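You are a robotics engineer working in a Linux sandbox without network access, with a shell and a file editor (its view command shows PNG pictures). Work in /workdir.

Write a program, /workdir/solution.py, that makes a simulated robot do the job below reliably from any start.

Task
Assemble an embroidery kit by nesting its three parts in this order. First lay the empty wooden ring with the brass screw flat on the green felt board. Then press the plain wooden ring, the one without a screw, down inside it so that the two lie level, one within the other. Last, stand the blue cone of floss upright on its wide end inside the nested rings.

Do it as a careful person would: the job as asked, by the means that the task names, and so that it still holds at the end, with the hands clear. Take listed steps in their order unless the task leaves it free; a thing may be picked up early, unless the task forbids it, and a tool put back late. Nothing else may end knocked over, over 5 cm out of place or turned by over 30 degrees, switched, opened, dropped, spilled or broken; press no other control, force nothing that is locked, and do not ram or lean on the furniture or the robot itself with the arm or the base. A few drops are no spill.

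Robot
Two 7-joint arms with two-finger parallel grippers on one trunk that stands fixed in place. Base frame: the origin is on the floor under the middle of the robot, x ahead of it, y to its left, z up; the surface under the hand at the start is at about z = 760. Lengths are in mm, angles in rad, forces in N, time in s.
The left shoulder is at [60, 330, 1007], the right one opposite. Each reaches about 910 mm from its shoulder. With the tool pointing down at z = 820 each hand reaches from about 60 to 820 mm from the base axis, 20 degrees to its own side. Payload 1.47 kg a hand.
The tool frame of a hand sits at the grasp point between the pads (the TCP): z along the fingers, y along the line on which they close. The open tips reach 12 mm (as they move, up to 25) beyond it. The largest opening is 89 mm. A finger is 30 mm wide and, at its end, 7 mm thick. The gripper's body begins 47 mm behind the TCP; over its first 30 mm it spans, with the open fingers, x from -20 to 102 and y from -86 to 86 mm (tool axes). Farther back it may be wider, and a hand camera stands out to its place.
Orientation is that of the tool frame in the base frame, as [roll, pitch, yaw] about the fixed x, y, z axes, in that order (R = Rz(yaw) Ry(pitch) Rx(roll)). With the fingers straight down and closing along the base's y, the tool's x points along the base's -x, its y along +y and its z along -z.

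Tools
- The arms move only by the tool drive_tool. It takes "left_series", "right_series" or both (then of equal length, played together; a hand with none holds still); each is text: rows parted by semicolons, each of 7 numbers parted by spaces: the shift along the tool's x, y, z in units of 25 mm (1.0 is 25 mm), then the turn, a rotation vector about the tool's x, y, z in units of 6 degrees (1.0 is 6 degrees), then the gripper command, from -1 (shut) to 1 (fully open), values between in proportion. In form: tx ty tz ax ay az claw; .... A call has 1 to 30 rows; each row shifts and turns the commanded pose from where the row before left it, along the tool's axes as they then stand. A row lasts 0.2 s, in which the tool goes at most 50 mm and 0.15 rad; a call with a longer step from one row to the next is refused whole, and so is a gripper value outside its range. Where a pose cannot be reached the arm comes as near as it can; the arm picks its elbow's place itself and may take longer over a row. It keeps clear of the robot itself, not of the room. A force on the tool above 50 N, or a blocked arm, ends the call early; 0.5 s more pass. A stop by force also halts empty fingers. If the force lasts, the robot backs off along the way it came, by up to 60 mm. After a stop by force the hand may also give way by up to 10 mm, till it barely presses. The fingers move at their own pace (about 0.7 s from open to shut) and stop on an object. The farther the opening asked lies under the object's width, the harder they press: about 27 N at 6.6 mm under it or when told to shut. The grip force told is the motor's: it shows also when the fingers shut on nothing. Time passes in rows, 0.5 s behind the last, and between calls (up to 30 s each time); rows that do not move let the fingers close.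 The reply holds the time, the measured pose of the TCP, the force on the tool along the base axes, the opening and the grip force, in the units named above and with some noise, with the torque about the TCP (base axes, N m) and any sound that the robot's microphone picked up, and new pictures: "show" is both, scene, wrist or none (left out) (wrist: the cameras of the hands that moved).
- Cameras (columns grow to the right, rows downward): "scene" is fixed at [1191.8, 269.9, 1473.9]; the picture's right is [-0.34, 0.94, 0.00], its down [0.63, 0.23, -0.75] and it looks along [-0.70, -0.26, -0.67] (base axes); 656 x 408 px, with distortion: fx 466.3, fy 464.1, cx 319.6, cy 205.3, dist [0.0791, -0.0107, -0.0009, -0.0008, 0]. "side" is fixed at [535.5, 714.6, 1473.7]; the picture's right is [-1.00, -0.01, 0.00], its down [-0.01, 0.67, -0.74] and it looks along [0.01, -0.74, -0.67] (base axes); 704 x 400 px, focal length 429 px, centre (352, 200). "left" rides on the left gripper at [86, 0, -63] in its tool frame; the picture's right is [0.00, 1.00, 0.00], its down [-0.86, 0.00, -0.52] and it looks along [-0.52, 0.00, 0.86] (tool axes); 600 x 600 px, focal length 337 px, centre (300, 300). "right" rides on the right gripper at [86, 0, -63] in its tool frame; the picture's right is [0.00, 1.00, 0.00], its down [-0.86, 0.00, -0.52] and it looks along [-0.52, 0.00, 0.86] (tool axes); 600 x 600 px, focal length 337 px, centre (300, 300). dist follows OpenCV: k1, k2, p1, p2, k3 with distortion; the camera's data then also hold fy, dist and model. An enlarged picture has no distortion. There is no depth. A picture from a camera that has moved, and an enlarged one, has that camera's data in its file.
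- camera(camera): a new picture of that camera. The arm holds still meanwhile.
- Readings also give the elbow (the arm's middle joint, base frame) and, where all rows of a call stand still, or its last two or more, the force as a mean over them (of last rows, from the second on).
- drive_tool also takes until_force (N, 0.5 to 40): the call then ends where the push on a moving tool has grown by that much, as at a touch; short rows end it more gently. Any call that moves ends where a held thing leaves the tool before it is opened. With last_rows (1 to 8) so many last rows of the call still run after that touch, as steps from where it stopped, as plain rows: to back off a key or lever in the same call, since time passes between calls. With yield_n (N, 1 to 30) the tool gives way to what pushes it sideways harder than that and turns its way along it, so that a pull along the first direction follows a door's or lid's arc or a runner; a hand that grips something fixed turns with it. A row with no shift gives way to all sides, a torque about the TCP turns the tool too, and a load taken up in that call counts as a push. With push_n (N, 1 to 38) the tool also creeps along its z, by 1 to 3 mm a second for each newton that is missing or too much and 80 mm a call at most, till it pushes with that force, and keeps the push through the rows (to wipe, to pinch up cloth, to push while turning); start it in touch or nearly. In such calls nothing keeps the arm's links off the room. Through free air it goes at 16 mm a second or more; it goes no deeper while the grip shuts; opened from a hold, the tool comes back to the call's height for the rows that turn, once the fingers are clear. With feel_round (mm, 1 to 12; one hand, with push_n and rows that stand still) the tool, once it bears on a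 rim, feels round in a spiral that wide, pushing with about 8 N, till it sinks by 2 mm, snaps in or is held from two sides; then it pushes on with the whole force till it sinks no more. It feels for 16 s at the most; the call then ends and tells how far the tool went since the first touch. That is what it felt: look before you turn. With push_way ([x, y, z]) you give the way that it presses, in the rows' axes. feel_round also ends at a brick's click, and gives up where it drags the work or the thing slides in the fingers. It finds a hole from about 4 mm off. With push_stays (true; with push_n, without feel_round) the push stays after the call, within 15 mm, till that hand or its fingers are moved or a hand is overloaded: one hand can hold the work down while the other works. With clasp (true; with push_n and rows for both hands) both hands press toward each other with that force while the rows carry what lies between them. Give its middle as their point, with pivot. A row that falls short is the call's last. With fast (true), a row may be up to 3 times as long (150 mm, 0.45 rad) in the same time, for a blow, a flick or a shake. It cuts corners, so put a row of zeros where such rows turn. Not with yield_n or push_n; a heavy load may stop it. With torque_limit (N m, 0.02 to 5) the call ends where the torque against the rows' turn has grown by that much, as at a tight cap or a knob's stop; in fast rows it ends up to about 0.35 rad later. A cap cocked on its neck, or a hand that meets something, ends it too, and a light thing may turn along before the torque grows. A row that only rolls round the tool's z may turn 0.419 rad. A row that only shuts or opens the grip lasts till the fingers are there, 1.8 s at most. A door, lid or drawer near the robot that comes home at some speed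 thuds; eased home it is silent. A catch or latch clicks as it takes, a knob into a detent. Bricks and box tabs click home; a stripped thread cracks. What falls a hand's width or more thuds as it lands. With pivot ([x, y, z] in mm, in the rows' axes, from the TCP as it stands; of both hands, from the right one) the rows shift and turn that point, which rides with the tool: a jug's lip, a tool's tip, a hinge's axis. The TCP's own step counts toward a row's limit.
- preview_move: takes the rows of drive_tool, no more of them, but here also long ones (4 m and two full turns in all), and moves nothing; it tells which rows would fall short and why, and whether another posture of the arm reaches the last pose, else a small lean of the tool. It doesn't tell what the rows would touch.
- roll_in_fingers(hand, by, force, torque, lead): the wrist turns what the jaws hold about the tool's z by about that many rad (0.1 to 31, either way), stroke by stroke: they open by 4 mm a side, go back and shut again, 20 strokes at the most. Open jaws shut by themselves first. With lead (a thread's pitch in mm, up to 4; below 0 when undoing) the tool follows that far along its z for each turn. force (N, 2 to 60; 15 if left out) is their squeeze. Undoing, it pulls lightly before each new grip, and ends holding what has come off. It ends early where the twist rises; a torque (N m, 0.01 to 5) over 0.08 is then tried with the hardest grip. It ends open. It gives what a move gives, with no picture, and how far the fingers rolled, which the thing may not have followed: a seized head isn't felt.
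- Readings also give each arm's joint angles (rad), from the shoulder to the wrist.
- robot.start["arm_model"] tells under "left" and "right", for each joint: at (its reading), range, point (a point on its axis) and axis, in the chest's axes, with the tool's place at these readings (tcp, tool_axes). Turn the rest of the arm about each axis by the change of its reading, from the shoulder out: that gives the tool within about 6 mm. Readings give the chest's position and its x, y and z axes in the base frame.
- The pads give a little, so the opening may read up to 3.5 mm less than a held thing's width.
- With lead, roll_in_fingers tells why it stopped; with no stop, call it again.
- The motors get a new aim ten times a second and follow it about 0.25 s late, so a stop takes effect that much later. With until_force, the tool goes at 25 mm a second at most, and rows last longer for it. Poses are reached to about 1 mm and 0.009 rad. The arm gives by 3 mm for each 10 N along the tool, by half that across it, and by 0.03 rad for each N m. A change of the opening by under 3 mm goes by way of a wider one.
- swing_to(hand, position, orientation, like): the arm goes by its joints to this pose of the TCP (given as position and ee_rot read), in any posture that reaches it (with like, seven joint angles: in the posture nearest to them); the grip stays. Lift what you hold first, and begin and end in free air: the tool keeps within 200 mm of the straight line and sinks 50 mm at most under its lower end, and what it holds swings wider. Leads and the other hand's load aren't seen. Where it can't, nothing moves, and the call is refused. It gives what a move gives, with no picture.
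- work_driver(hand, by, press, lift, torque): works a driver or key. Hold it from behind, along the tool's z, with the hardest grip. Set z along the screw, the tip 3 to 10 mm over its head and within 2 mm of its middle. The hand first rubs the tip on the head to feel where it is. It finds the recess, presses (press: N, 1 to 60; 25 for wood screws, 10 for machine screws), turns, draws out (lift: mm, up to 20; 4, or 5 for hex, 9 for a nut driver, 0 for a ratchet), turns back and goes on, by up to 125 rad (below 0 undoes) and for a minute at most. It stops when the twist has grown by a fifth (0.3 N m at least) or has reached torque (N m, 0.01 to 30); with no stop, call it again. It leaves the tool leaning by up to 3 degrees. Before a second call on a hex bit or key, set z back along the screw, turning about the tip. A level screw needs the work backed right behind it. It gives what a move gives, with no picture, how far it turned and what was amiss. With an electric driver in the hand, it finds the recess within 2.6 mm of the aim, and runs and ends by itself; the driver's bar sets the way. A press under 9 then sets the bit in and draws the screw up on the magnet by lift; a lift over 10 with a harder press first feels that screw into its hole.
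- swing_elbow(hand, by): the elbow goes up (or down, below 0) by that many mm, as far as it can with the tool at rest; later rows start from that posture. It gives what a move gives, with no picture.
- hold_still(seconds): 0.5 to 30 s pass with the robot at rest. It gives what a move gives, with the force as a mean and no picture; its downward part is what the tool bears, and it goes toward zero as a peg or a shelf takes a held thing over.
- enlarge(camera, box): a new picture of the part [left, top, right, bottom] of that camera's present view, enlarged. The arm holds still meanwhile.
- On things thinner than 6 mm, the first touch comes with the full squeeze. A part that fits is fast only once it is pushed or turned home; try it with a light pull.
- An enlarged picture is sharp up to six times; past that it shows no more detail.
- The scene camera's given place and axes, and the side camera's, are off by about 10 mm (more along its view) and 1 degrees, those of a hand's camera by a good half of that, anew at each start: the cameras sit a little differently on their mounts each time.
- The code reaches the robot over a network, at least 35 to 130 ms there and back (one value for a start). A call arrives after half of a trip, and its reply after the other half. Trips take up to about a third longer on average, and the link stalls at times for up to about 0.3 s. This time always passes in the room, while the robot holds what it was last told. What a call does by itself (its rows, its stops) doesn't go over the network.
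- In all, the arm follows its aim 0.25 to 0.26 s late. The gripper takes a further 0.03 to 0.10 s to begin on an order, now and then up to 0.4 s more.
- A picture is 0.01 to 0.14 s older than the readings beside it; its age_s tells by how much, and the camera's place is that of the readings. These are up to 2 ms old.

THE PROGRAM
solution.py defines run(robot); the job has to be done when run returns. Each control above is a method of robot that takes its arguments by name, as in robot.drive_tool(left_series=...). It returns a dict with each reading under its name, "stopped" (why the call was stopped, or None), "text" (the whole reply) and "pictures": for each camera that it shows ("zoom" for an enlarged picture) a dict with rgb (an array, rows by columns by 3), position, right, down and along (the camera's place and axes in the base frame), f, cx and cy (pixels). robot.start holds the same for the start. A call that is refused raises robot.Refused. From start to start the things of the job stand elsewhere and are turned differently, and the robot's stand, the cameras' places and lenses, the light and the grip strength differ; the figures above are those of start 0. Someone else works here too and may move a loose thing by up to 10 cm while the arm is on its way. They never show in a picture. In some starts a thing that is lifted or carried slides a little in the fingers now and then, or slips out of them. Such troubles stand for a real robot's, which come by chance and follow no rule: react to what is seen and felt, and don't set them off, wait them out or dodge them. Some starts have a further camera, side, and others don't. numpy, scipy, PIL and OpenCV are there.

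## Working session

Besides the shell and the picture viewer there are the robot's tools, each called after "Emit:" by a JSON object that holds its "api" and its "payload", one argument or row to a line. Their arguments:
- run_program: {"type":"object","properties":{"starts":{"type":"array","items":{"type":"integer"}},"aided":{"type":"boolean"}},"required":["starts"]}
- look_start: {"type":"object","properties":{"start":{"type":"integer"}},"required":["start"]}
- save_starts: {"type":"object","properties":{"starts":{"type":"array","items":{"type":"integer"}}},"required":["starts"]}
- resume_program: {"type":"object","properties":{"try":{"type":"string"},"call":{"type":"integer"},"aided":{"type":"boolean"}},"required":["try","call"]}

Start 0 reads:
clock: 0.0
left_position: [431.3, 315.1, 1063.1]
left_ee_rot: [-3.142, 0.0, 3.142]
left_wrist_force: [0.3, 0.0, 0.0]
left_ft_torque: [0.0, 0.0, -0.06]
left_finger_gap: 88.9
left_gripper_force: 0.0
left_joint angles: [0.89, -0.494, -0.668, 2.117, -0.302, 1.431, -2.813]
left_elbow: [20.4, 431.0, 1282.7]
right_position: [454.6, -86.0, 995.7]
right_ee_rot: [3.142, 0.0, -3.141]
right_wrist_force: [0.0, 0.8, 0.9]
right_ft_torque: [0.01, -0.02, 0.02]
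right_finger_gap: 88.7
right_gripper_force: 0.1
right_joint angles: [0.48, -0.037, 0.072, 1.998, 0.003, 1.18, -2.59]
right_elbow: [96.5, -308.0, 1300.8]
chest position: [-0.1, 0.2, 1007.1]
chest axes: [[1.0, -0.0002, 0.0], [0.0002, 1.0, 0.0], [0.0, 0.0, 1.0]]
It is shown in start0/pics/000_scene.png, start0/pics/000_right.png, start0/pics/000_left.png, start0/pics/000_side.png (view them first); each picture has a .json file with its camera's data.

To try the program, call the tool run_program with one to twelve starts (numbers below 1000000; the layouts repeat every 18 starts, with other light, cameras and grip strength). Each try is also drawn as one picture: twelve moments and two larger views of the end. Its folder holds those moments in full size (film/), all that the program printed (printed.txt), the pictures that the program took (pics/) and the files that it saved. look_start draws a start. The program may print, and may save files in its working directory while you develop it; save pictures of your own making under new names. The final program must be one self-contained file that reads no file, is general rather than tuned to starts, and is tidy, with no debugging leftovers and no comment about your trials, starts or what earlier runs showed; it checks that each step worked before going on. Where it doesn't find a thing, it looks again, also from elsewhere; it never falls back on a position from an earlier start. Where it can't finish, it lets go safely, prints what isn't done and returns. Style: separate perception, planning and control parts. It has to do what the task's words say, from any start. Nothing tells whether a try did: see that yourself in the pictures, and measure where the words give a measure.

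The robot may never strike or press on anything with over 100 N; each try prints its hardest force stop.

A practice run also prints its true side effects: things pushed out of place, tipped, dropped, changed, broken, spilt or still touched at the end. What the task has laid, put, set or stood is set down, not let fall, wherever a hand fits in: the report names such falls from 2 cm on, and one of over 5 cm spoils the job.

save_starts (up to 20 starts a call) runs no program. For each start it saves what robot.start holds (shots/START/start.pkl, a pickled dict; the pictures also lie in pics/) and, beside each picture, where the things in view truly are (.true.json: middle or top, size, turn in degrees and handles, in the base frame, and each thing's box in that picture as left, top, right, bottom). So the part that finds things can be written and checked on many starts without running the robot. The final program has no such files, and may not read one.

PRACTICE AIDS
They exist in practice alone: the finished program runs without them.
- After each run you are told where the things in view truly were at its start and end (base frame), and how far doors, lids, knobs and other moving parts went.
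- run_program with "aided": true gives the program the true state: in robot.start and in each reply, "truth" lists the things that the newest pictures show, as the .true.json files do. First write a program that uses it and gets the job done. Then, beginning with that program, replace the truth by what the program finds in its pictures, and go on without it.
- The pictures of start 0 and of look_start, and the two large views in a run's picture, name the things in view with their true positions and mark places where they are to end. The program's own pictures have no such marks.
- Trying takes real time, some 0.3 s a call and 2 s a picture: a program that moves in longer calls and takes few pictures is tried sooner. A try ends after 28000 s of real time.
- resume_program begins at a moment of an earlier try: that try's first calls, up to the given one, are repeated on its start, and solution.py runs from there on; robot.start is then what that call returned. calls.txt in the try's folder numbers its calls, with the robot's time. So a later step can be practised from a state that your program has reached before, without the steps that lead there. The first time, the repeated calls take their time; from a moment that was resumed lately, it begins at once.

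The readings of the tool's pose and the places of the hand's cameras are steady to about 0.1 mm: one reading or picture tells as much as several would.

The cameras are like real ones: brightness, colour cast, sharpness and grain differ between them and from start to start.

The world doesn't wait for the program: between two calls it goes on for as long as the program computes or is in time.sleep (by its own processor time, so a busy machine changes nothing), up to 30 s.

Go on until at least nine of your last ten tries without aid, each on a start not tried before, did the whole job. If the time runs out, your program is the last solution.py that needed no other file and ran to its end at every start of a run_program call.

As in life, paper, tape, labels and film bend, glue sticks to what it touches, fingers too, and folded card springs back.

```bash
cd /workdir; ls -laR . | head -50; cat start0/pics/*.json; nproc; python3 -c "import cv2, scipy, numpy; print(cv2.__version__, scipy.__version__, numpy.__version__)"
```

```text
.:
total 16
drwxr-xr-x  4 agent agent 4096 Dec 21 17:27 .
drwxr-xr-x 22 root  root  4096 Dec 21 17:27 ..
drwxr-xr-x  2 agent agent 4096 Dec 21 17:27 pics
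drwxr-xr-x  3 agent agent 4096 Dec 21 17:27 start0

./pics:
total 8
drwxr-xr-x 2 agent agent 4096 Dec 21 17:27 .
drwxr-xr-x 4 agent agent 4096 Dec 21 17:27 ..

./start0:
total 12
drwxr-xr-x 3 agent agent 4096 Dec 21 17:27 .
drwxr-xr-x 4 agent agent 4096 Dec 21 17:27 ..
drwxr-xr-x 2 agent agent 4096 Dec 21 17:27 pics

./start0/pics:
total 1648
drwxr-xr-x 2 agent agent   4096 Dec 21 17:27 .
drwxr-xr-x 3 agent agent   4096 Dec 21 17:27 ..
-rw-r--r-- 1 agent agent    193 Jan  1  1970 000_left.json
-rw-r--r-- 1 agent agent 460251 Jan  1  1970 000_left.png
-rw-r--r-- 1 agent agent    193 Jan  1  1970 000_right.json
-rw-r--r-- 1 agent agent 432932 Jan  1  1970 000_right.png
-rw-r--r-- 1 agent agent    277 Jan  1  1970 000_scene.json
-rw-r--r-- 1 agent agent 347178 Jan  1  1970 000_scene.png
-rw-r--r-- 1 agent agent    196 Jan  1  1970 000_side.json
-rw-r--r-- 1 agent agent 417394 Jan  1  1970 000_side.png
{"position": [345.0, 315.5, 1126.7], "right": [0.0008, 1.0, 0.0007], "down": [0.8557, -0.0011, 0.5175], "along": [0.5175, 0.0002, -0.8557], "f": 336.8, "cx": 300.0, "cy": 300.0, "age_s": 0.077}{"position": [368.6, -86.5, 1059.3], "right": [0.0004, 1.0, 0.0005], "down": [0.8557, -0.0006, 0.5174], "along": [0.5174, 0.0003, -0.8557], "f": 336.8, "cx": 300.0, "cy": 300.0, "age_s": 0.068}{"position": [1191.8, 269.9, 1473.9], "right": [-0.3427, 0.9394, 0.0], "down": [0.6252, 0.2281, -0.7464], "along": [-0.7012, -0.2558, -0.6655], "f": 466.3, "cx": 319.6, "cy": 205.3, "fy": 464.1, "dist": [0.0791, -0.0107, -0.0009, -0.0008, 0], "model": "radial", "age_s": 0.094}{"position": [535.5, 714.6, 1473.7], "right": [-0.9999, -0.0123, 0.0], "down": [-0.0083, 0.6746, -0.7381], "along": [0.0091, -0.7381, -0.6746], "f": 429.2, "cx": 352.0, "cy": 200.0, "age_s": 0.07}2
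4.12.0 1.16.1 2.3.5
```

View /workdir/start0/pics/000_scene.png

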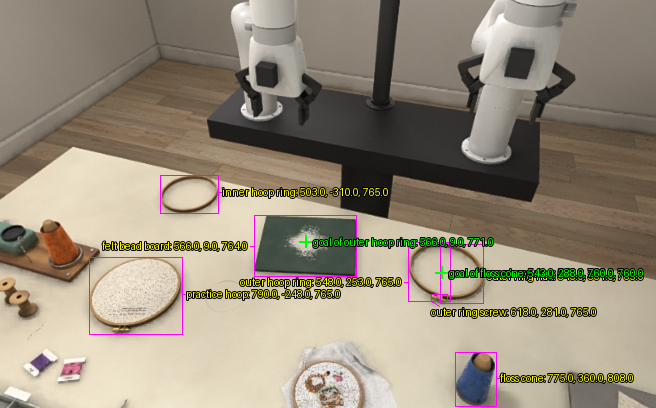

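View /workdir/start0/pics/000_right.png

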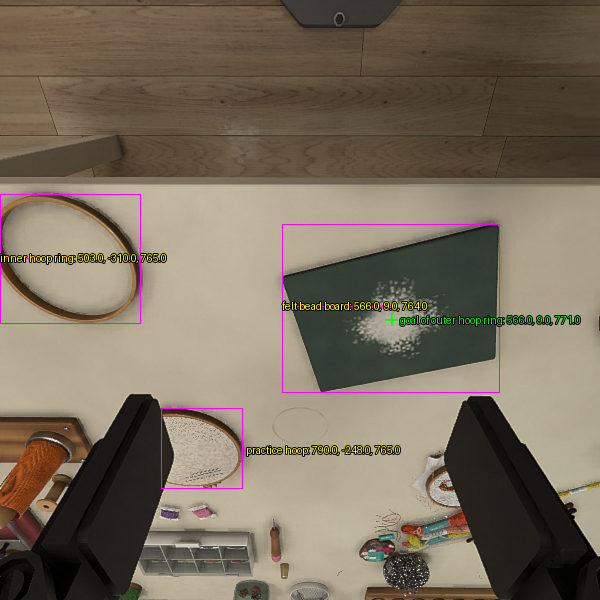

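View /workdir/start0/pics/000_left.png

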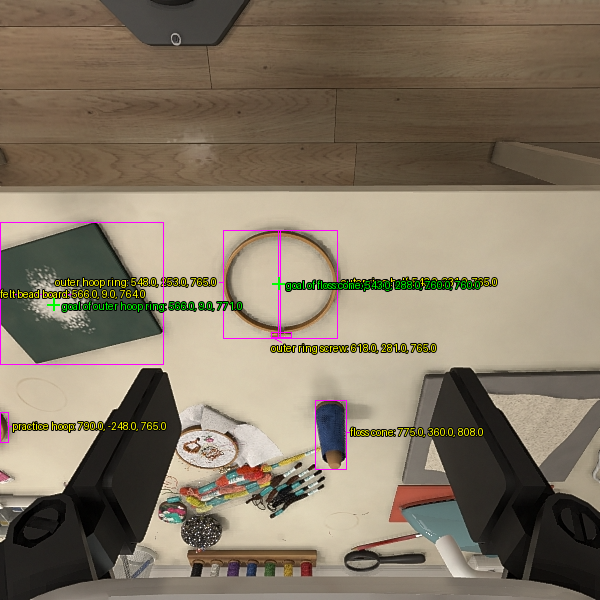

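View /workdir/start0/pics/000_side.png

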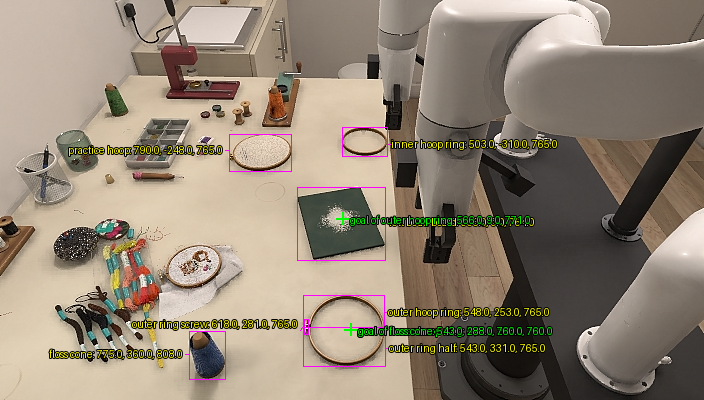

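Emit:
{"api": "save_starts", "payload": {
  "starts": [0,1,2,3,4,5,6,7,8,9,10,11,12,13,14,15,16,17]
}}

```text
shots/0: start.pkl, pics/000_scene.true.json, pics/000_right.true.json, pics/000_left.true.json, pics/000_side.true.json
shots/1: start.pkl, pics/000_scene.true.json, pics/000_right.true.json, pics/000_left.true.json, pics/000_side.true.json
shots/2: start.pkl, pics/000_scene.true.json, pics/000_right.true.json, pics/000_left.true.json, pics/000_side.true.json
shots/3: start.pkl, pics/000_scene.true.json, pics/000_right.true.json, pics/000_left.true.json, pics/000_side.true.json
shots/4: start.pkl, pics/000_scene.true.json, pics/000_right.true.json, pics/000_left.true.json, pics/000_side.true.json
shots/5: start.pkl, pics/000_scene.true.json, pics/000_right.true.json, pics/000_left.true.json, pics/000_side.true.json
shots/6: start.pkl, pics/000_scene.true.json, pics/000_right.true.json, pics/000_left.true.json, pics/000_side.true.json
shots/7: start.pkl, pics/000_scene.true.json, pics/000_right.true.json, pics/000_left.true.json, pics/000_side.true.json
shots/8: start.pkl, pics/000_scene.true.json, pics/000_right.true.json, pics/000_left.true.json, pics/000_side.true.json
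shots/9: start.pkl, pics/000_scene.true.json, pics/000_right.true.json, pics/000_left.true.json, pics/000_side.true.json
shots/10: start.pkl, pics/000_scene.true.json, pics/000_right.true.json, pics/000_left.true.json, pics/000_side.true.json
shots/11: start.pkl, pics/000_scene.true.json, pics/000_right.true.json, pics/000_left.true.json, pics/000_side.true.json
shots/12: start.pkl, pics/000_scene.true.json, pics/000_right.true.json, pics/000_left.true.json, pics/000_side.true.json
shots/13: start.pkl, pics/000_scene.true.json, pics/000_right.true.json, pics/000_left.true.json, pics/000_side.true.json
shots/14: start.pkl, pics/000_scene.true.json, pics/000_right.true.json, pics/000_left.true.json, pics/000_side.true.json
shots/15: start.pkl, pics/000_scene.true.json, pics/000_right.true.json, pics/000_left.true.json, pics/000_side.true.json
shots/16: start.pkl, pics/000_scene.true.json, pics/000_right.true.json, pics/000_left.true.json, pics/000_side.true.json
shots/17: start.pkl, pics/000_scene.true.json, pics/000_right.true.json, pics/000_left.true.json, pics/000_side.true.json
```

```bash
cd /workdir; ls -R shots/0; cat shots/0/pics/000_scene.true.json; echo; python3 -c "
import pickle
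s=pickle.load(open('shots/0/start.pkl','rb'))
for k,v in s.items():
    if k=='pictures':
        for c,p in v.items():
            print(c,{a:(b if a!='rgb' else b.shape) for a,b in p.items()})
    else: print(k,repr(v))
"
```

```text
shots/0:
pics
start.pkl

shots/0/pics:
000_left.json
000_left.png
000_left.true.json
000_right.json
000_right.png
000_right.true.json
000_scene.json
000_scene.png
000_scene.true.json
000_side.json
000_side.png
000_side.true.json
{"time_s": 0.0, "things": [{"name": "outer hoop ring", "centre": [548.0, 253.0, 765.0], "size": [70.0, 149.0, 10.0], "yaw": -90.0, "tilt": 0, "foot_top_z": [760.0, 770.0], "box": [408, 242, 450, 301]}, {"name": "felt bead board", "centre": [566.0, 9.0, 764.0], "size": [160.0, 200.0, 8.0], "yaw": 16.0, "tilt": 0, "foot_top_z": [760.0, 768.0], "box": [254, 215, 356, 276]}, {"name": "inner hoop ring", "centre": [503.0, -310.0, 765.0], "size": [129.0, 129.0, 10.0], "yaw": -10.0, "tilt": 0, "foot_top_z": [760.0, 770.0], "box": [160, 175, 218, 213]}, {"name": "outer ring", "top": [543.0, 288.0, 760.0], "size": [132.0, 132.0], "yaw": -90.0}, {"name": "floss cone", "centre": [775.0, 360.0, 808.0], "size": [48.0, 47.0, 96.0], "yaw": 7.0, "tilt": 0, "foot_top_z": [760.0, 856.0], "box": [455, 352, 496, 406]}, {"name": "outer ring half", "centre": [543.0, 331.0, 765.0], "moves": "turns", "axis": [0.0, 0.0, -1.0], "pivot": [475.0, 288.0, 765.0], "now": 0.0, "shut_open": [0.0, 3.0], "box": [440, 244, 483, 303]}, {"name": "outer ring screw", "centre": [618.0, 281.0, 765.0], "moves": "turns", "axis": [0.0, 1.0, 0.0], "pivot": [618.0, 288.0, 765.0], "now": 0.0, "shut_open": [0.0, 2880.0], "box": [431, 294, 447, 301]}, {"name": "practice hoop", "centre": [790.0, -248.0, 765.0], "size": [158.0, 169.0, 11.0], "yaw": -70.0, "tilt": 0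, "foot_top_z": [760.0, 771.0], "box": [89, 257, 182, 334]}]}
stopped None
text 'clock: 0.0\nleft_position: [431.3, 315.1, 1063.1]\nleft_ee_rot: [-3.142, 0.0, 3.142]\nleft_wrist_force: [0.3, 0.0, 0.0]\nleft_ft_torque: [0.0, 0.0, -0.06]\nleft_finger_gap: 88.9\nleft_gripper_force: 0.0\nleft_joint angles: [0.89, -0.494, -0.668, 2.117, -0.302, 1.431, -2.813]\nleft_elbow: [20.4, 431.0, 1282.7]\nright_position: [454.6, -86.0, 995.7]\nright_ee_rot: [3.142, 0.0, -3.141]\nright_wrist_force: [0.0, 0.8, 0.9]\nright_ft_torque: [0.01, -0.02, 0.02]\nright_finger_gap: 88.7\nright_gripper_force: 0.1\nright_joint angles: [0.48, -0.037, 0.072, 1.998, 0.003, 1.18, -2.59]\nright_elbow: [96.5, -308.0, 1300.8]\nchest position: [-0.1, 0.2, 1007.1]\nchest axes: [[1.0, -0.0002, 0.0], [0.0002, 1.0, 0.0], [0.0, 0.0, 1.0]]'
clock 0.0
left_position [431.3, 315.1, 1063.1]
left_ee_rot [-3.142, 0.0, 3.142]
left_wrist_force [0.3, 0.0, 0.0]
left_ft_torque [0.0, 0.0, -0.06]
left_finger_gap 88.9
left_gripper_force 0.0
left_joint angles [0.89, -0.494, -0.668, 2.117, -0.302, 1.431, -2.813]
left_elbow [20.4, 431.0, 1282.7]
right_position [454.6, -86.0, 995.7]
right_ee_rot [3.142, 0.0, -3.141]
right_wrist_force [0.0, 0.8, 0.9]
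right_ft_torque [0.01, -0.02, 0.02]
right_finger_gap 88.7
right_gripper_force 0.1
right_joint angles [0.48, -0.037, 0.072, 1.998, 0.003, 1.18, -2.59]
right_elbow [96.5, -308.0, 1300.8]
chest position [-0.1, 0.2, 1007.1]
chest axes [[1.0, -0.0002, 0.0], [0.0002, 1.0, 0.0], [0.0, 0.0, 1.0]]
scene {'position': array([1191.8,  269.9, 1473.9]), 'right': array([-0.3427,  0.9394,  0.    ]), 'down': array([ 0.6252,  0.2281, -0.7464]), 'along': array([-0.7012, -0.2558, -0.6655]), 'f': 466.3, 'cx': 319.6, 'cy': 205.3, 'fy': 464.1, 'dist': array([ 0.0791, -0.0107, -0.0009, -0.0008,  0.    ]), 'model': 'radial', 'age_s': 0.094, 'rgb': (408, 656, 3)}
right {'position': array([ 368.6,  -86.5, 1059.3]), 'right': array([4.e-04, 1.e+00, 5.e-04]), 'down': array([ 8.557e-01, -6.000e-04,  5.174e-01]), 'along': array([ 5.174e-01,  3.000e-04, -8.557e-01]), 'f': 336.8, 'cx': 300.0, 'cy': 300.0, 'age_s': 0.068, 'rgb': (600, 600, 3)}
left {'position': array([ 345. ,  315.5, 1126.7]), 'right': array([8.e-04, 1.e+00, 7.e-04]), 'down': array([ 0.8557, -0.0011,  0.5175]), 'along': array([ 5.175e-01,  2.000e-04, -8.557e-01]), 'f': 336.8, 'cx': 300.0, 'cy': 300.0, 'age_s': 0.077, 'rgb': (600, 600, 3)}
side {'position': array([ 535.5,  714.6, 1473.7]), 'right': array([-0.9999, -0.0123,  0.    ]), 'down': array([-0.0083,  0.6746, -0.7381]), 'along': array([ 0.0091, -0.7381, -0.6746]), 'f': 429.2, 'cx': 352.0, 'cy': 200.0, 'age_s': 0.07, 'rgb': (400, 704, 3)}
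arm_model {'left': {'at': [0.89099, -0.4941, -0.66776, 2.11778, -0.30124, 1.43047, -2.81417], 'range': [[-3.05433, 3.05433], [-2.02458, 2.05949], [-3.05433, 3.05433], [-0.05236, 3.15905], [-3.05433, 3.05433], [-1.65806, 3.10669], [-3.05433, 3.05433]], 'point': [[60.0, 330.0, 0.0], [60.0, 330.0, 0.0], [-27.4, 438.1, 258.0], [20.7, 430.3, 277.5], [359.0, 339.6, 302.9], [359.0, 339.6, 302.9], [431.0, 315.2, 205.9]], 'axis': [[0.0, 0.0, -1.0], [0.7777, 0.6287, 0.0], [0.2981, -0.3688, -0.8804], [0.268, 0.9176, -0.2936], [-0.9375, 0.3185, 0.1399], [0.3217, 0.9468, 0.0001], [0.0, -0.0001, 1.0]], 'slides': [False, False, False, False, False, False, False], 'tcp': [431.0, 315.2, 56.1], 'tool_axes': [[-1.0, 0.0001, 0.0], [0.0001, 1.0, 0.0001], [0.0, 0.0001, -1.0]]}, 'right': {'at': [0.48084, -0.03595, 0.07173, 1.9984, 0.00279, 1.17914, -2.58989], 'range': [[-3.05433, 3.05433], [-2.02458, 2.05949], [-3.05433, 3.05433], [-0.05236, 3.15905], [-3.05433, 3.05433], [-1.65806, 3.10669], [-3.05433, 3.05433]], 'point': [[60.0, -330.0, 0.0], [60.0, -330.0, 0.0], [50.7, -334.9, 292.8], [95.3, -307.3, 294.7], [390.0, -125.8, 235.6], [390.0, -125.8, 235.6], [454.8, -86.0, 138.5]], 'axis': [[0.0, 0.0, 1.0], [-0.4625, 0.8866, 0.0], [-0.0319, -0.0166, 0.9994], [-0.5249, 0.8512, -0.0026], [0.7872, 0.4843, -0.3818], [-0.524, 0.8517, 0.0], [0.0, -0.0001, -1.0]], 'slides': [False, False, False, False, False, False, False], 'tcp': [454.8, -86.0, -11.2], 'tool_axes': [[-1.0, 0.0002, 0.0], [0.0002, 1.0, -0.0001], [0.0, -0.0001, -1.0]]}}
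```

```bash
cd /workdir; python3 -c "
import pickle,json,glob
import numpy as np
for i in range(18):
    s=pickle.load(open(f'shots/{i}/start.pkl','rb'))
    print('---',i,list(s['pictures']),s['left_position'],s['right_position'],s['left_ee_rot'],s['right_ee_rot'],s['chest position'], s['pictures']['scene']['position'],s['pictures']['scene']['rgb'].shape, s['pictures']['left']['rgb'].shape, s['pictures']['left']['f'])
    T={}
    for f in glob.glob(f'shots/{i}/pics/*.true.json'):
        for t in json.load(open(f))['things']:
            T.setdefault(t['name'],t)
            T[t['name']].setdefault('cams',[]).append(f.split('_')[-1].split('.')[0])
    for n,t in sorted(T.items()):
        print('   ',n,t.get('centre',t.get('top')),t.get('size'),t.get('yaw'),t.get('foot_top_z'),t.get('now'),t['cams'])
"
python3 -c "
from PIL import Image
import glob
W,H=656,408
for k in range(2):
    im=Image.new('RGB',(W*3,H*3))
    for j in range(9):
        i=k*9+j
        im.paste(Image.open(f'/workdir/shots/{i}/pics/000_scene.png').resize((W,H)),((j%3)*W,(j//3)*H))
    im.save(f'/tmp/scene{k}.png')
"
```

```text
--- 0 ['scene', 'right', 'left', 'side'] [431.3, 315.1, 1063.1] [454.6, -86.0, 995.7] [-3.142, 0.0, 3.142] [3.142, 0.0, -3.141] [-0.1, 0.2, 1007.1] [1191.8  269.9 1473.9] (408, 656, 3) (600, 600, 3) 336.8
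    felt bead board [566.0, 9.0, 764.0] [160.0, 200.0, 8.0] 16.0 [760.0, 768.0] None ['side', 'scene', 'right', 'left']
    floss cone [775.0, 360.0, 808.0] [48.0, 47.0, 96.0] 7.0 [760.0, 856.0] None ['side', 'scene', 'right', 'left']
    inner hoop ring [503.0, -310.0, 765.0] [129.0, 129.0, 10.0] -10.0 [760.0, 770.0] None ['side', 'scene', 'right', 'left']
    outer hoop ring [548.0, 253.0, 765.0] [70.0, 149.0, 10.0] -90.0 [760.0, 770.0] None ['side', 'scene', 'right', 'left']
    outer ring [543.0, 288.0, 760.0] [132.0, 132.0] -90.0 None None ['side', 'scene', 'right', 'left']
    outer ring half [543.0, 331.0, 765.0] None None None 0.0 ['side', 'scene', 'right', 'left']
    outer ring screw [618.0, 281.0, 765.0] None None None 0.0 ['side', 'scene', 'right', 'left']
    practice hoop [790.0, -248.0, 765.0] [158.0, 169.0, 11.0] -70.0 [760.0, 771.0] None ['side', 'scene', 'right', 'left']
--- 1 ['scene', 'right', 'left', 'side'] [422.9, 425.7, 1059.4] [462.0, 26.3, 1016.1] [-3.142, 0.0, 3.141] [3.142, 0.0, 3.141] [-0.0, -0.0, 1006.7] [1122.3 -428.8 1446. ] (408, 656, 3) (600, 600, 3) 336.8
    felt bead board [464.0, -28.0, 764.0] [160.0, 200.0, 8.0] -20.0 [760.0, 768.0] None ['side', 'scene', 'right', 'left']
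    floss cone [726.0, 358.0, 808.0] [48.0, 47.0, 96.0] -149.0 [760.0, 856.0] None ['side', 'scene', 'right', 'left']
    inner hoop ring [448.0, -283.0, 765.0] [129.0, 129.0, 10.0] 31.0 [760.0, 770.0] None ['side', 'scene', 'right', 'left']
    linen cloth [786.0, 184.0, 764.0] None None None None ['side', 'scene', 'right', 'left']
    outer hoop ring [538.0, 441.0, 765.0] [70.0, 149.0, 10.0] 51.0 [760.0, 770.0] None ['side', 'scene', 'right', 'left']
    outer ring [520.0, 411.0, 760.0] [132.0, 132.0] 51.0 None None ['side', 'scene', 'right', 'left']
    outer ring half [493.0, 377.0, 765.0] None None None 0.0 ['side', 'scene', 'right', 'left']
    outer ring screw [466.0, 463.0, 765.0] None None None 0.0 ['side', 'scene', 'right', 'left']
    tiger embroidery hoop [814.0, 152.0, 767.0] [108.0, 116.0, 13.0] -90.0 [760.0, 773.0] None ['side', 'scene', 'right', 'left']
--- 2 ['scene', 'right', 'left', 'side'] [422.6, 375.8, 1006.2] [462.7, -8.6, 1069.8] [-3.142, 0.0, -3.142] [-3.142, 0.0, 3.142] [0.0, -0.1, 1007.1] [ 762.8 -595.2 1499. ] (408, 656, 3) (600, 600, 3) 336.8
    felt bead board [425.0, 13.0, 764.0] [160.0, 200.0, 8.0] 151.0 [760.0, 768.0] None ['side', 'scene', 'right', 'left']
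    floss cone [610.0, 376.0, 808.0] [48.0, 47.0, 96.0] 92.0 [760.0, 856.0] None ['side', 'scene', 'right', 'left']
    inner hoop ring [447.0, -338.0, 765.0] [129.0, 129.0, 10.0] -23.0 [760.0, 770.0] None ['side', 'scene', 'right', 'left']
    linen cloth [736.0, 184.0, 764.0] None None None None ['side', 'scene', 'right', 'left']
    outer hoop ring [425.0, 249.0, 765.0] [70.0, 149.0, 10.0] -95.0 [760.0, 770.0] None ['side', 'scene', 'right', 'left']
    outer ring [423.0, 284.0, 760.0] [132.0, 132.0] -95.0 None None ['side', 'scene', 'right', 'left']
    outer ring half [426.0, 327.0, 765.0] None None None 0.0 ['side', 'scene', 'right', 'left']
    outer ring screw [497.0, 271.0, 765.0] None None None 0.0 ['side', 'scene', 'right', 'left']
    practice hoop [690.0, -248.0, 765.0] [158.0, 169.0, 11.0] -70.0 [760.0, 771.0] None ['side', 'scene', 'right', 'left']
--- 3 ['scene', 'right', 'left', 'side'] [429.1, 173.2, 1053.5] [422.9, -187.9, 1080.7] [3.141, 0.0, -3.142] [3.142, 0.0, -3.142] [-0.1, 0.0, 1007.1] [1052.2 -543.1 1497.8] (408, 656, 3) (600, 600, 3) 336.8
    felt bead board [447.0, -216.0, 764.0] [160.0, 200.0, 8.0] -5.0 [760.0, 768.0] None ['side', 'scene', 'right', 'left']
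    floss cone [663.0, 313.0, 808.0] [48.0, 47.0, 96.0] 6.0 [760.0, 856.0] None ['side', 'scene', 'right', 'left']
    inner hoop ring [497.0, -490.0, 765.0] [129.0, 129.0, 10.0] -121.0 [760.0, 770.0] None ['side', 'scene', 'right', 'left']
    outer hoop ring [435.0, 75.0, 765.0] [70.0, 149.0, 10.0] 162.0 [760.0, 770.0] None ['side', 'scene', 'right', 'left']
    outer ring [470.0, 69.0, 760.0] [132.0, 132.0] 162.0 None None ['side', 'scene', 'right', 'left']
    outer ring half [511.0, 56.0, 765.0] None None None 0.0 ['side', 'scene', 'right', 'left']
    outer ring screw [440.0, 0.0, 765.0] None None None 0.0 ['side', 'scene', 'right', 'left']
--- 4 ['scene', 'right', 'left', 'side'] [392.6, 244.9, 1080.8] [448.7, -113.9, 1020.5] [-3.141, 0.0, -3.141] [3.141, 0.0, -3.142] [0.2, 0.1, 1006.9] [1015.8  578.  1450.9] (408, 656, 3) (600, 600, 3) 336.8
    felt bead board [480.0, -46.0, 764.0] [160.0, 200.0, 8.0] 44.0 [760.0, 768.0] None ['side', 'scene', 'right', 'left']
    floss cone [700.0, 445.0, 808.0] [48.0, 47.0, 96.0] 102.0 [760.0, 856.0] None ['side', 'scene', 'right', 'left']
    inner hoop ring [474.0, -358.0, 765.0] [129.0, 129.0, 10.0] -29.0 [760.0, 770.0] None ['side', 'scene', 'right', 'left']
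    outer hoop ring [531.0, 279.0, 765.0] [70.0, 149.0, 10.0] 50.0 [760.0, 770.0] None ['side', 'scene', 'right', 'left']
    outer ring [512.0, 249.0, 760.0] [132.0, 132.0] 50.0 None None ['side', 'scene', 'right', 'left']
    outer ring half [485.0, 215.0, 765.0] None None None 0.0 ['side', 'scene', 'right', 'left']
    outer ring screw [459.0, 302.0, 765.0] None None None 0.0 ['side', 'scene', 'right', 'left']
    practice hoop [740.0, -248.0, 765.0] [158.0, 169.0, 11.0] -70.0 [760.0, 771.0] None ['side', 'scene', 'right', 'left']
--- 5 ['scene', 'right', 'left', 'side'] [364.5, 285.1, 1081.0] [381.0, -90.5, 1059.4] [-3.142, 0.0, 3.141] [3.142, 0.0, -3.141] [-0.0, -0.3, 1007.3] [ 975.3  424.4 1523.3] (408, 656, 3) (600, 600, 3) 336.8
    felt bead board [570.0, -20.0, 764.0] [160.0, 200.0, 8.0] -90.0 [760.0, 768.0] None ['side', 'scene', 'right', 'left']
    floss cone [684.0, 371.0, 808.0] [48.0, 47.0, 96.0] 25.0 [760.0, 856.0] None ['side', 'scene', 'right', 'left']
    inner hoop ring [403.0, -379.0, 765.0] [129.0, 129.0, 10.0] -128.0 [760.0, 770.0] None ['side', 'scene', 'right', 'left']
    outer hoop ring [430.0, 170.0, 765.0] [70.0, 149.0, 10.0] -22.0 [760.0, 770.0] None ['side', 'scene', 'right', 'left']
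    outer ring [396.0, 179.0, 760.0] [132.0, 132.0] -22.0 None None ['side', 'scene', 'right', 'left']
    outer ring half [356.0, 195.0, 765.0] None None None 0.0 ['side', 'scene', 'right', 'left']
    outer ring screw [430.0, 246.0, 765.0] None None None 0.0 ['side', 'scene', 'right', 'left']
--- 6 ['scene', 'right', 'left', 'side'] [496.8, 429.2, 1061.2] [448.3, -115.4, 982.3] [-3.141, 0.0, -3.142] [-3.142, 0.0, -3.142] [0.2, -0.1, 1007.0] [1160.5 -396.1 1502.2] (408, 656, 3) (600, 600, 3) 336.8
    felt bead board [555.0, 32.0, 764.0] [160.0, 200.0, 8.0] 89.0 [760.0, 768.0] None ['side', 'scene', 'right', 'left']
    floss cone [764.0, 331.0, 808.0] [48.0, 47.0, 96.0] 169.0 [760.0, 856.0] None ['side', 'scene', 'right', 'left']
    inner hoop ring [483.0, -380.0, 765.0] [129.0, 129.0, 10.0] -87.0 [760.0, 770.0] None ['side', 'scene', 'right', 'left']
    outer hoop ring [625.0, 296.0, 765.0] [70.0, 149.0, 10.0] 159.0 [760.0, 770.0] None ['side', 'scene', 'right', 'left']
    outer ring [659.0, 288.0, 760.0] [132.0, 132.0] 159.0 None None ['side', 'scene', 'right', 'left']
    outer ring half [700.0, 272.0, 765.0] None None None 0.0 ['side', 'scene', 'right', 'left']
    outer ring screw [626.0, 220.0, 765.0] None None None 0.0 ['side', 'scene', 'right', 'left']
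    practice hoop [790.0, -298.0, 765.0] [158.0, 169.0, 11.0] -70.0 [760.0, 771.0] None ['side', 'scene', 'right', 'left']
--- 7 ['scene', 'right', 'left', 'side'] [436.6, 307.3, 993.4] [550.7, -176.4, 972.6] [3.141, 0.0, -3.141] [3.141, 0.0, -3.141] [0.1, 0.3, 1007.1] [1057.9  270.9 1454.6] (408, 656, 3) (600, 600, 3) 336.8
    felt bead board [529.0, -43.0, 764.0] [160.0, 200.0, 8.0] 171.0 [760.0, 768.0] None ['side', 'scene', 'right', 'left']
    floss cone [727.0, 271.0, 808.0] [48.0, 47.0, 96.0] 114.0 [760.0, 856.0] None ['side', 'side', 'scene', 'scene', 'right', 'right', 'left', 'left']
    inner hoop ring [546.0, -300.0, 765.0] [129.0, 129.0, 10.0] 86.0 [760.0, 770.0] None ['side', 'scene', 'right', 'left']
    outer hoop ring [502.0, 228.0, 765.0] [70.0, 149.0, 10.0] 28.0 [760.0, 770.0] None ['side', 'scene', 'right', 'left']
    outer ring [474.0, 207.0, 760.0] [132.0, 132.0] 28.0 None None ['side', 'scene', 'right', 'left']
    outer ring half [436.0, 186.0, 765.0] None None None 0.0 ['side', 'scene', 'right', 'left']
    outer ring screw [444.0, 276.0, 765.0] None None None 0.0 ['side', 'scene', 'right', 'left']
    practice hoop [790.0, -298.0, 765.0] [158.0, 169.0, 11.0] -70.0 [760.0, 771.0] None ['side', 'scene', 'right', 'left']
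    practice hoop screw [867.0, -278.0, 765.0] None None None 0.0 ['side', 'scene', 'right', 'left']
--- 8 ['scene', 'right', 'left', 'side'] [404.5, 224.9, 1080.8] [378.5, -100.3, 1064.8] [-3.141, 0.0, -3.141] [3.142, 0.0, 3.141] [-0.0, -0.1, 1006.9] [ 938.5 -334.1 1652. ] (408, 656, 3) (600, 600, 3) 336.8
    felt bead board [708.0, -92.0, 764.0] [160.0, 200.0, 8.0] 94.0 [760.0, 768.0] None ['side', 'scene', 'right', 'left']
    floss cone [665.0, 233.0, 808.0] [48.0, 47.0, 96.0] 94.0 [760.0, 856.0] None ['side', 'scene', 'right', 'left']
    inner hoop ring [456.0, -334.0, 765.0] [129.0, 129.0, 10.0] -113.0 [760.0, 770.0] None ['side', 'scene', 'right', 'left']
    outer hoop ring [447.0, 260.0, 765.0] [70.0, 149.0, 10.0] -142.0 [760.0, 770.0] None ['side', 'scene', 'right', 'left']
    outer ring [472.0, 285.0, 760.0] [132.0, 132.0] -142.0 None None ['side', 'scene', 'right', 'left']
    outer ring half [506.0, 311.0, 765.0] None None None 0.0 ['side', 'scene', 'right', 'left']
    outer ring screw [512.0, 221.0, 765.0] None None None 0.0 ['side', 'scene', 'right', 'left']
--- 9 ['scene', 'right', 'left', 'side'] [561.6, 348.9, 1015.8] [372.4, -121.3, 1077.2] [-3.142, 0.002, 3.142] [3.141, 0.0, -3.141] [0.0, -0.2, 1007.1] [ 904.8  252.6 1657.1] (408, 656, 3) (600, 600, 3) 336.8
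    butter floss skein [842.0, 204.0, 766.0] [126.0, 75.0, 12.0] -90.0 [760.0, 772.0] None ['side', 'scene', 'right', 'left']
    felt bead board [507.0, -112.0, 764.0] [160.0, 200.0, 8.0] -93.0 [760.0, 768.0] None ['side', 'scene', 'right', 'left']
    floss cone [670.0, 308.0, 808.0] [48.0, 47.0, 96.0] -102.0 [760.0, 856.0] None ['side', 'scene', 'right', 'left']
    inner hoop ring [490.0, -458.0, 765.0] [129.0, 129.0, 10.0] -145.0 [760.0, 770.0] None ['side', 'scene', 'right', 'left']
    linen cloth [786.0, 84.0, 764.0] None None None None ['side', 'scene', 'right', 'left']
    linen square [780.0, 545.0, 773.0] None None None None ['side', 'scene', 'right', 'left']
    outer hoop ring [516.0, 152.0, 765.0] [70.0, 149.0, 10.0] -24.0 [760.0, 770.0] None ['side', 'scene', 'right', 'left']
    outer ring [482.0, 162.0, 760.0] [132.0, 132.0] -24.0 None None ['side', 'scene', 'right', 'left']
    outer ring half [442.0, 180.0, 765.0] None None None 0.0 ['side', 'scene', 'right', 'left']
    outer ring screw [519.0, 227.0, 765.0] None None None 0.0 ['side', 'scene', 'right', 'left']
    wool pressing mat [775.0, 550.0, 766.0] [300.0, 270.0, 12.0] -89.0 [760.0, 772.0] None ['side', 'scene', 'right', 'left']
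--- 10 ['scene', 'right', 'left', 'side'] [464.6, 344.1, 1005.6] [387.2, -58.1, 1070.1] [3.142, 0.0, 3.142] [3.141, 0.0, -3.141] [-0.1, -0.1, 1006.9] [ 932.6 -588.2 1443.8] (408, 656, 3) (600, 600, 3) 336.8
    felt bead board [480.0, -29.0, 764.0] [160.0, 200.0, 8.0] 5.0 [760.0, 768.0] None ['side', 'scene', 'right', 'left']
    floss cone [632.0, 430.0, 808.0] [48.0, 47.0, 96.0] -52.0 [760.0, 856.0] None ['side', 'scene', 'right', 'left']
    inner hoop ring [530.0, -353.0, 765.0] [129.0, 129.0, 10.0] 10.0 [760.0, 770.0] None ['side', 'scene', 'right', 'left']
    linen cloth [786.0, 184.0, 764.0] None None None None ['side', 'scene', 'right', 'left']
    outer hoop ring [488.0, 293.0, 765.0] [70.0, 149.0, 10.0] -150.0 [760.0, 770.0] None ['side', 'scene', 'right', 'left']
    outer ring [516.0, 315.0, 760.0] [132.0, 132.0] -150.0 None None ['side', 'scene', 'right', 'left']
    outer ring half [553.0, 337.0, 765.0] None None None 0.0 ['side', 'scene', 'right', 'left']
    outer ring screw [548.0, 247.0, 765.0] None None None 0.0 ['side', 'scene', 'right', 'left']
--- 11 ['scene', 'right', 'left', 'side'] [418.9, 485.0, 1024.4] [462.7, -7.9, 1007.6] [3.141, 0.0, -3.141] [3.141, 0.0, 3.142] [-0.0, -0.0, 1007.0] [ 841.6  616.3 1584.8] (408, 656, 3) (600, 600, 3) 336.8
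    felt bead board [451.0, -38.0, 764.0] [160.0, 200.0, 8.0] 85.0 [760.0, 768.0] None ['side', 'scene', 'right', 'left']
    floss cone [701.0, 394.0, 808.0] [48.0, 47.0, 96.0] 61.0 [760.0, 856.0] None ['side', 'scene', 'right', 'left']
    inner hoop ring [469.0, -331.0, 765.0] [129.0, 129.0, 10.0] 44.0 [760.0, 770.0] None ['side', 'scene', 'right', 'left']
    linen cloth [736.0, 184.0, 764.0] None None None None ['side', 'scene', 'right', 'left']
    linen square [730.0, 645.0, 773.0] None None None None ['side', 'scene', 'right', 'left']
    outer hoop ring [505.0, 375.0, 765.0] [70.0, 149.0, 10.0] -58.0 [760.0, 770.0] None ['side', 'scene', 'right', 'left']
    outer ring [482.0, 402.0, 760.0] [132.0, 132.0] -58.0 None None ['side', 'scene', 'right', 'left']
    outer ring half [459.0, 438.0, 765.0] None None None 0.0 ['side', 'scene', 'right', 'left']
    outer ring screw [549.0, 436.0, 765.0] None None None 0.0 ['side', 'scene', 'right', 'left']
    practice hoop [690.0, -248.0, 765.0] [158.0, 169.0, 11.0] -70.0 [760.0, 771.0] None ['side', 'scene', 'right', 'left']
    tiger embroidery hoop [764.0, 151.0, 767.0] [108.0, 116.0, 13.0] -90.0 [760.0, 773.0] None ['side', 'scene', 'right', 'left']
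    wool pressing mat [725.0, 650.0, 766.0] [300.0, 270.0, 12.0] -89.0 [760.0, 772.0] None ['side', 'scene', 'right', 'left']
--- 12 ['scene', 'right', 'left', 'side'] [425.6, 182.0, 1007.9] [485.9, -130.0, 986.6] [3.142, 0.0, -3.142] [3.141, 0.002, 3.14] [0.0, 0.0, 1007.0] [ 680.6  622.8 1451. ] (408, 656, 3) (600, 600, 3) 336.8
    felt bead board [510.0, -58.0, 764.0] [160.0, 200.0, 8.0] 9.0 [760.0, 768.0] None ['side', 'scene', 'right', 'left']
    floss cone [706.0, 297.0, 808.0] [48.0, 47.0, 96.0] 93.0 [760.0, 856.0] None ['side', 'scene', 'right', 'left']
    inner hoop ring [435.0, -528.0, 765.0] [129.0, 129.0, 10.0] 91.0 [760.0, 770.0] None ['side', 'scene', 'right', 'left']
    linen cloth [786.0, 84.0, 764.0] None None None None ['side', 'scene', 'right', 'left']
    outer hoop ring [594.0, 168.0, 765.0] [70.0, 149.0, 10.0] -99.0 [760.0, 770.0] None ['side', 'scene', 'right', 'left']
    outer ring [595.0, 203.0, 760.0] [132.0, 132.0] -99.0 None None ['side', 'scene', 'right', 'left']
    outer ring half [602.0, 246.0, 765.0] None None None 0.0 ['side', 'scene', 'right', 'left']
    outer ring screw [668.0, 184.0, 765.0] None None None 0.0 ['side', 'scene', 'right', 'left']
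    practice hoop [740.0, -348.0, 765.0] [158.0, 169.0, 11.0] -70.0 [760.0, 771.0] None ['side', 'scene', 'right', 'left']
    tiger embroidery hoop [814.0, 51.0, 767.0] [108.0, 116.0, 13.0] -90.0 [760.0, 773.0] None ['side', 'scene', 'right', 'left']
--- 13 ['scene', 'right', 'left', 'side'] [413.4, 399.0, 1060.2] [462.6, 5.5, 1046.5] [-3.141, 0.0, -3.142] [3.142, 0.0, -3.141] [0.0, 0.1, 1007.1] [ 940.  -230.4 1647. ] (408, 656, 3) (600, 600, 3) 336.8
    felt bead board [523.0, 87.0, 764.0] [160.0, 200.0, 8.0] 50.0 [760.0, 768.0] None ['side', 'scene', 'right', 'left']
    floss cone [774.0, 432.0, 808.0] [48.0, 47.0, 96.0] -31.0 [760.0, 856.0] None ['side', 'scene', 'right', 'left']
    inner hoop ring [496.0, -158.0, 765.0] [129.0, 129.0, 10.0] -34.0 [760.0, 770.0] None ['side', 'scene', 'right', 'left']
    outer hoop ring [577.0, 394.0, 765.0] [70.0, 149.0, 10.0] 66.0 [760.0, 770.0] None ['side', 'scene', 'right', 'left']
    outer ring [567.0, 360.0, 760.0] [132.0, 132.0] 66.0 None None ['side', 'scene', 'right', 'left']
    outer ring half [549.0, 320.0, 765.0] None None None 0.0 ['side', 'scene', 'right', 'left']
    outer ring screw [502.0, 397.0, 765.0] None None None 0.0 ['side', 'scene', 'right', 'left']
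--- 14 ['scene', 'right', 'left', 'side'] [443.8, 130.9, 987.8] [433.1, -163.5, 1029.3] [-3.141, 0.0, -3.141] [3.141, 0.0, -3.142] [0.1, 0.1, 1007.0] [ 493.8 -879.  1480.2] (408, 656, 3) (600, 600, 3) 336.8
    felt bead board [620.0, -120.0, 764.0] [160.0, 200.0, 8.0] -90.0 [760.0, 768.0] None ['side', 'scene', 'right', 'left']
    floss cone [753.0, 250.0, 808.0] [48.0, 47.0, 96.0] -45.0 [760.0, 856.0] None ['side', 'scene', 'right', 'left']
    inner hoop ring [508.0, -483.0, 765.0] [129.0, 129.0, 10.0] 154.0 [760.0, 770.0] None ['side', 'scene', 'right', 'left']
    linen cloth [786.0, 84.0, 764.0] None None None None ['side', 'scene', 'right', 'left']
    outer hoop ring [471.0, 42.0, 765.0] [70.0, 149.0, 10.0] -67.0 [760.0, 770.0] None ['side', 'scene', 'right', 'left']
    outer ring [453.0, 72.0, 760.0] [132.0, 132.0] -67.0 None None ['side', 'scene', 'right', 'left']
    outer ring half [436.0, 112.0, 765.0] None None None 0.0 ['side', 'scene', 'right', 'left']
    outer ring screw [525.0, 95.0, 765.0] None None None 0.0 ['side', 'scene', 'right', 'left']
    practice hoop [740.0, -348.0, 765.0] [158.0, 169.0, 11.0] -70.0 [760.0, 771.0] None ['side', 'scene', 'right', 'left']
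    tiger embroidery hoop [814.0, 51.0, 767.0] [108.0, 116.0, 13.0] -90.0 [760.0, 773.0] None ['side', 'scene', 'right', 'left']
--- 15 ['scene', 'right', 'left', 'side'] [457.6, 348.6, 1013.4] [457.7, -69.9, 1007.1] [3.141, 0.0, -3.142] [3.141, 0.0, 3.141] [0.1, 0.0, 1007.2] [1155.1 -548.2 1389.9] (408, 656, 3) (600, 600, 3) 336.8
    felt bead board [534.0, -57.0, 764.0] [160.0, 200.0, 8.0] -141.0 [760.0, 768.0] None ['side', 'scene', 'right', 'left']
    floss cone [860.0, 395.0, 808.0] [48.0, 47.0, 96.0] 143.0 [760.0, 856.0] None ['side', 'scene', 'right', 'left']
    inner hoop ring [495.0, -306.0, 765.0] [129.0, 129.0, 10.0] -133.0 [760.0, 770.0] None ['side', 'scene', 'right', 'left']
    outer hoop ring [517.0, 260.0, 765.0] [70.0, 149.0, 10.0] 43.0 [760.0, 770.0] None ['side', 'scene', 'right', 'left']
    outer ring [495.0, 233.0, 760.0] [132.0, 132.0] 43.0 None None ['side', 'scene', 'right', 'left']
    outer ring half [464.0, 203.0, 765.0] None None None 0.0 ['side', 'scene', 'right', 'left']
    outer ring screw [449.0, 292.0, 765.0] None None None 0.0 ['side', 'scene', 'right', 'left']
--- 16 ['scene', 'right', 'left', 'side'] [475.8, 342.8, 1031.3] [375.6, -110.2, 1074.0] [3.141, 0.0, 3.141] [3.141, 0.0, -3.141] [-0.0, 0.0, 1007.0] [ 982.7 -618.7 1487.8] (408, 656, 3) (600, 600, 3) 336.8
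    felt bead board [548.0, 7.0, 764.0] [160.0, 200.0, 8.0] -92.0 [760.0, 768.0] None ['side', 'scene', 'right', 'left']
    floss cone [780.0, 401.0, 808.0] [48.0, 47.0, 96.0] -112.0 [760.0, 856.0] None ['side', 'scene', 'right', 'left']
    inner hoop ring [493.0, -386.0, 765.0] [129.0, 129.0, 10.0] -17.0 [760.0, 770.0] None ['side', 'scene', 'right', 'left']
    outer hoop ring [633.0, 168.0, 765.0] [70.0, 149.0, 10.0] -75.0 [760.0, 770.0] None ['side', 'scene', 'right', 'left']
    outer ring [619.0, 201.0, 760.0] [132.0, 132.0] -75.0 None None ['side', 'scene', 'right', 'left']
    outer ring half [607.0, 243.0, 765.0] None None None 0.0 ['side', 'scene', 'right', 'left']
    outer ring screw [693.0, 214.0, 765.0] None None None 0.0 ['side', 'scene', 'right', 'left']
--- 17 ['scene', 'right', 'left', 'side'] [430.2, 316.8, 998.5] [448.9, -112.4, 1018.5] [-3.142, 0.0, 3.141] [-3.141, 0.0, -3.141] [-0.0, -0.0, 1007.0] [ 892.  -332.9 1614.8] (408, 656, 3) (600, 600, 3) 336.8
    butter floss skein [792.0, 254.0, 766.0] [126.0, 75.0, 12.0] -90.0 [760.0, 772.0] None ['side', 'scene', 'right', 'left']
    felt bead board [504.0, -51.0, 764.0] [160.0, 200.0, 8.0] 93.0 [760.0, 768.0] None ['side', 'scene', 'right', 'left']
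    floss cone [579.0, 338.0, 808.0] [48.0, 47.0, 96.0] -31.0 [760.0, 856.0] None ['side', 'scene', 'right', 'left']
    inner hoop ring [440.0, -381.0, 765.0] [129.0, 129.0, 10.0] -76.0 [760.0, 770.0] None ['side', 'scene', 'right', 'left']
    linen cloth [736.0, 134.0, 764.0] None None None None ['side', 'scene', 'right', 'left']
    outer hoop ring [510.0, 217.0, 765.0] [70.0, 149.0, 10.0] -89.0 [760.0, 770.0] None ['side', 'scene', 'right', 'left']
    outer ring [504.0, 252.0, 760.0] [132.0, 132.0] -89.0 None None ['side', 'scene', 'right', 'left']
    outer ring half [503.0, 295.0, 765.0] None None None 0.0 ['side', 'scene', 'right', 'left']
    outer ring screw [579.0, 247.0, 765.0] None None None 0.0 ['side', 'scene', 'right', 'left']
    practice hoop [690.0, -298.0, 765.0] [158.0, 169.0, 11.0] -70.0 [760.0, 771.0] None ['side', 'scene', 'right', 'left']
```

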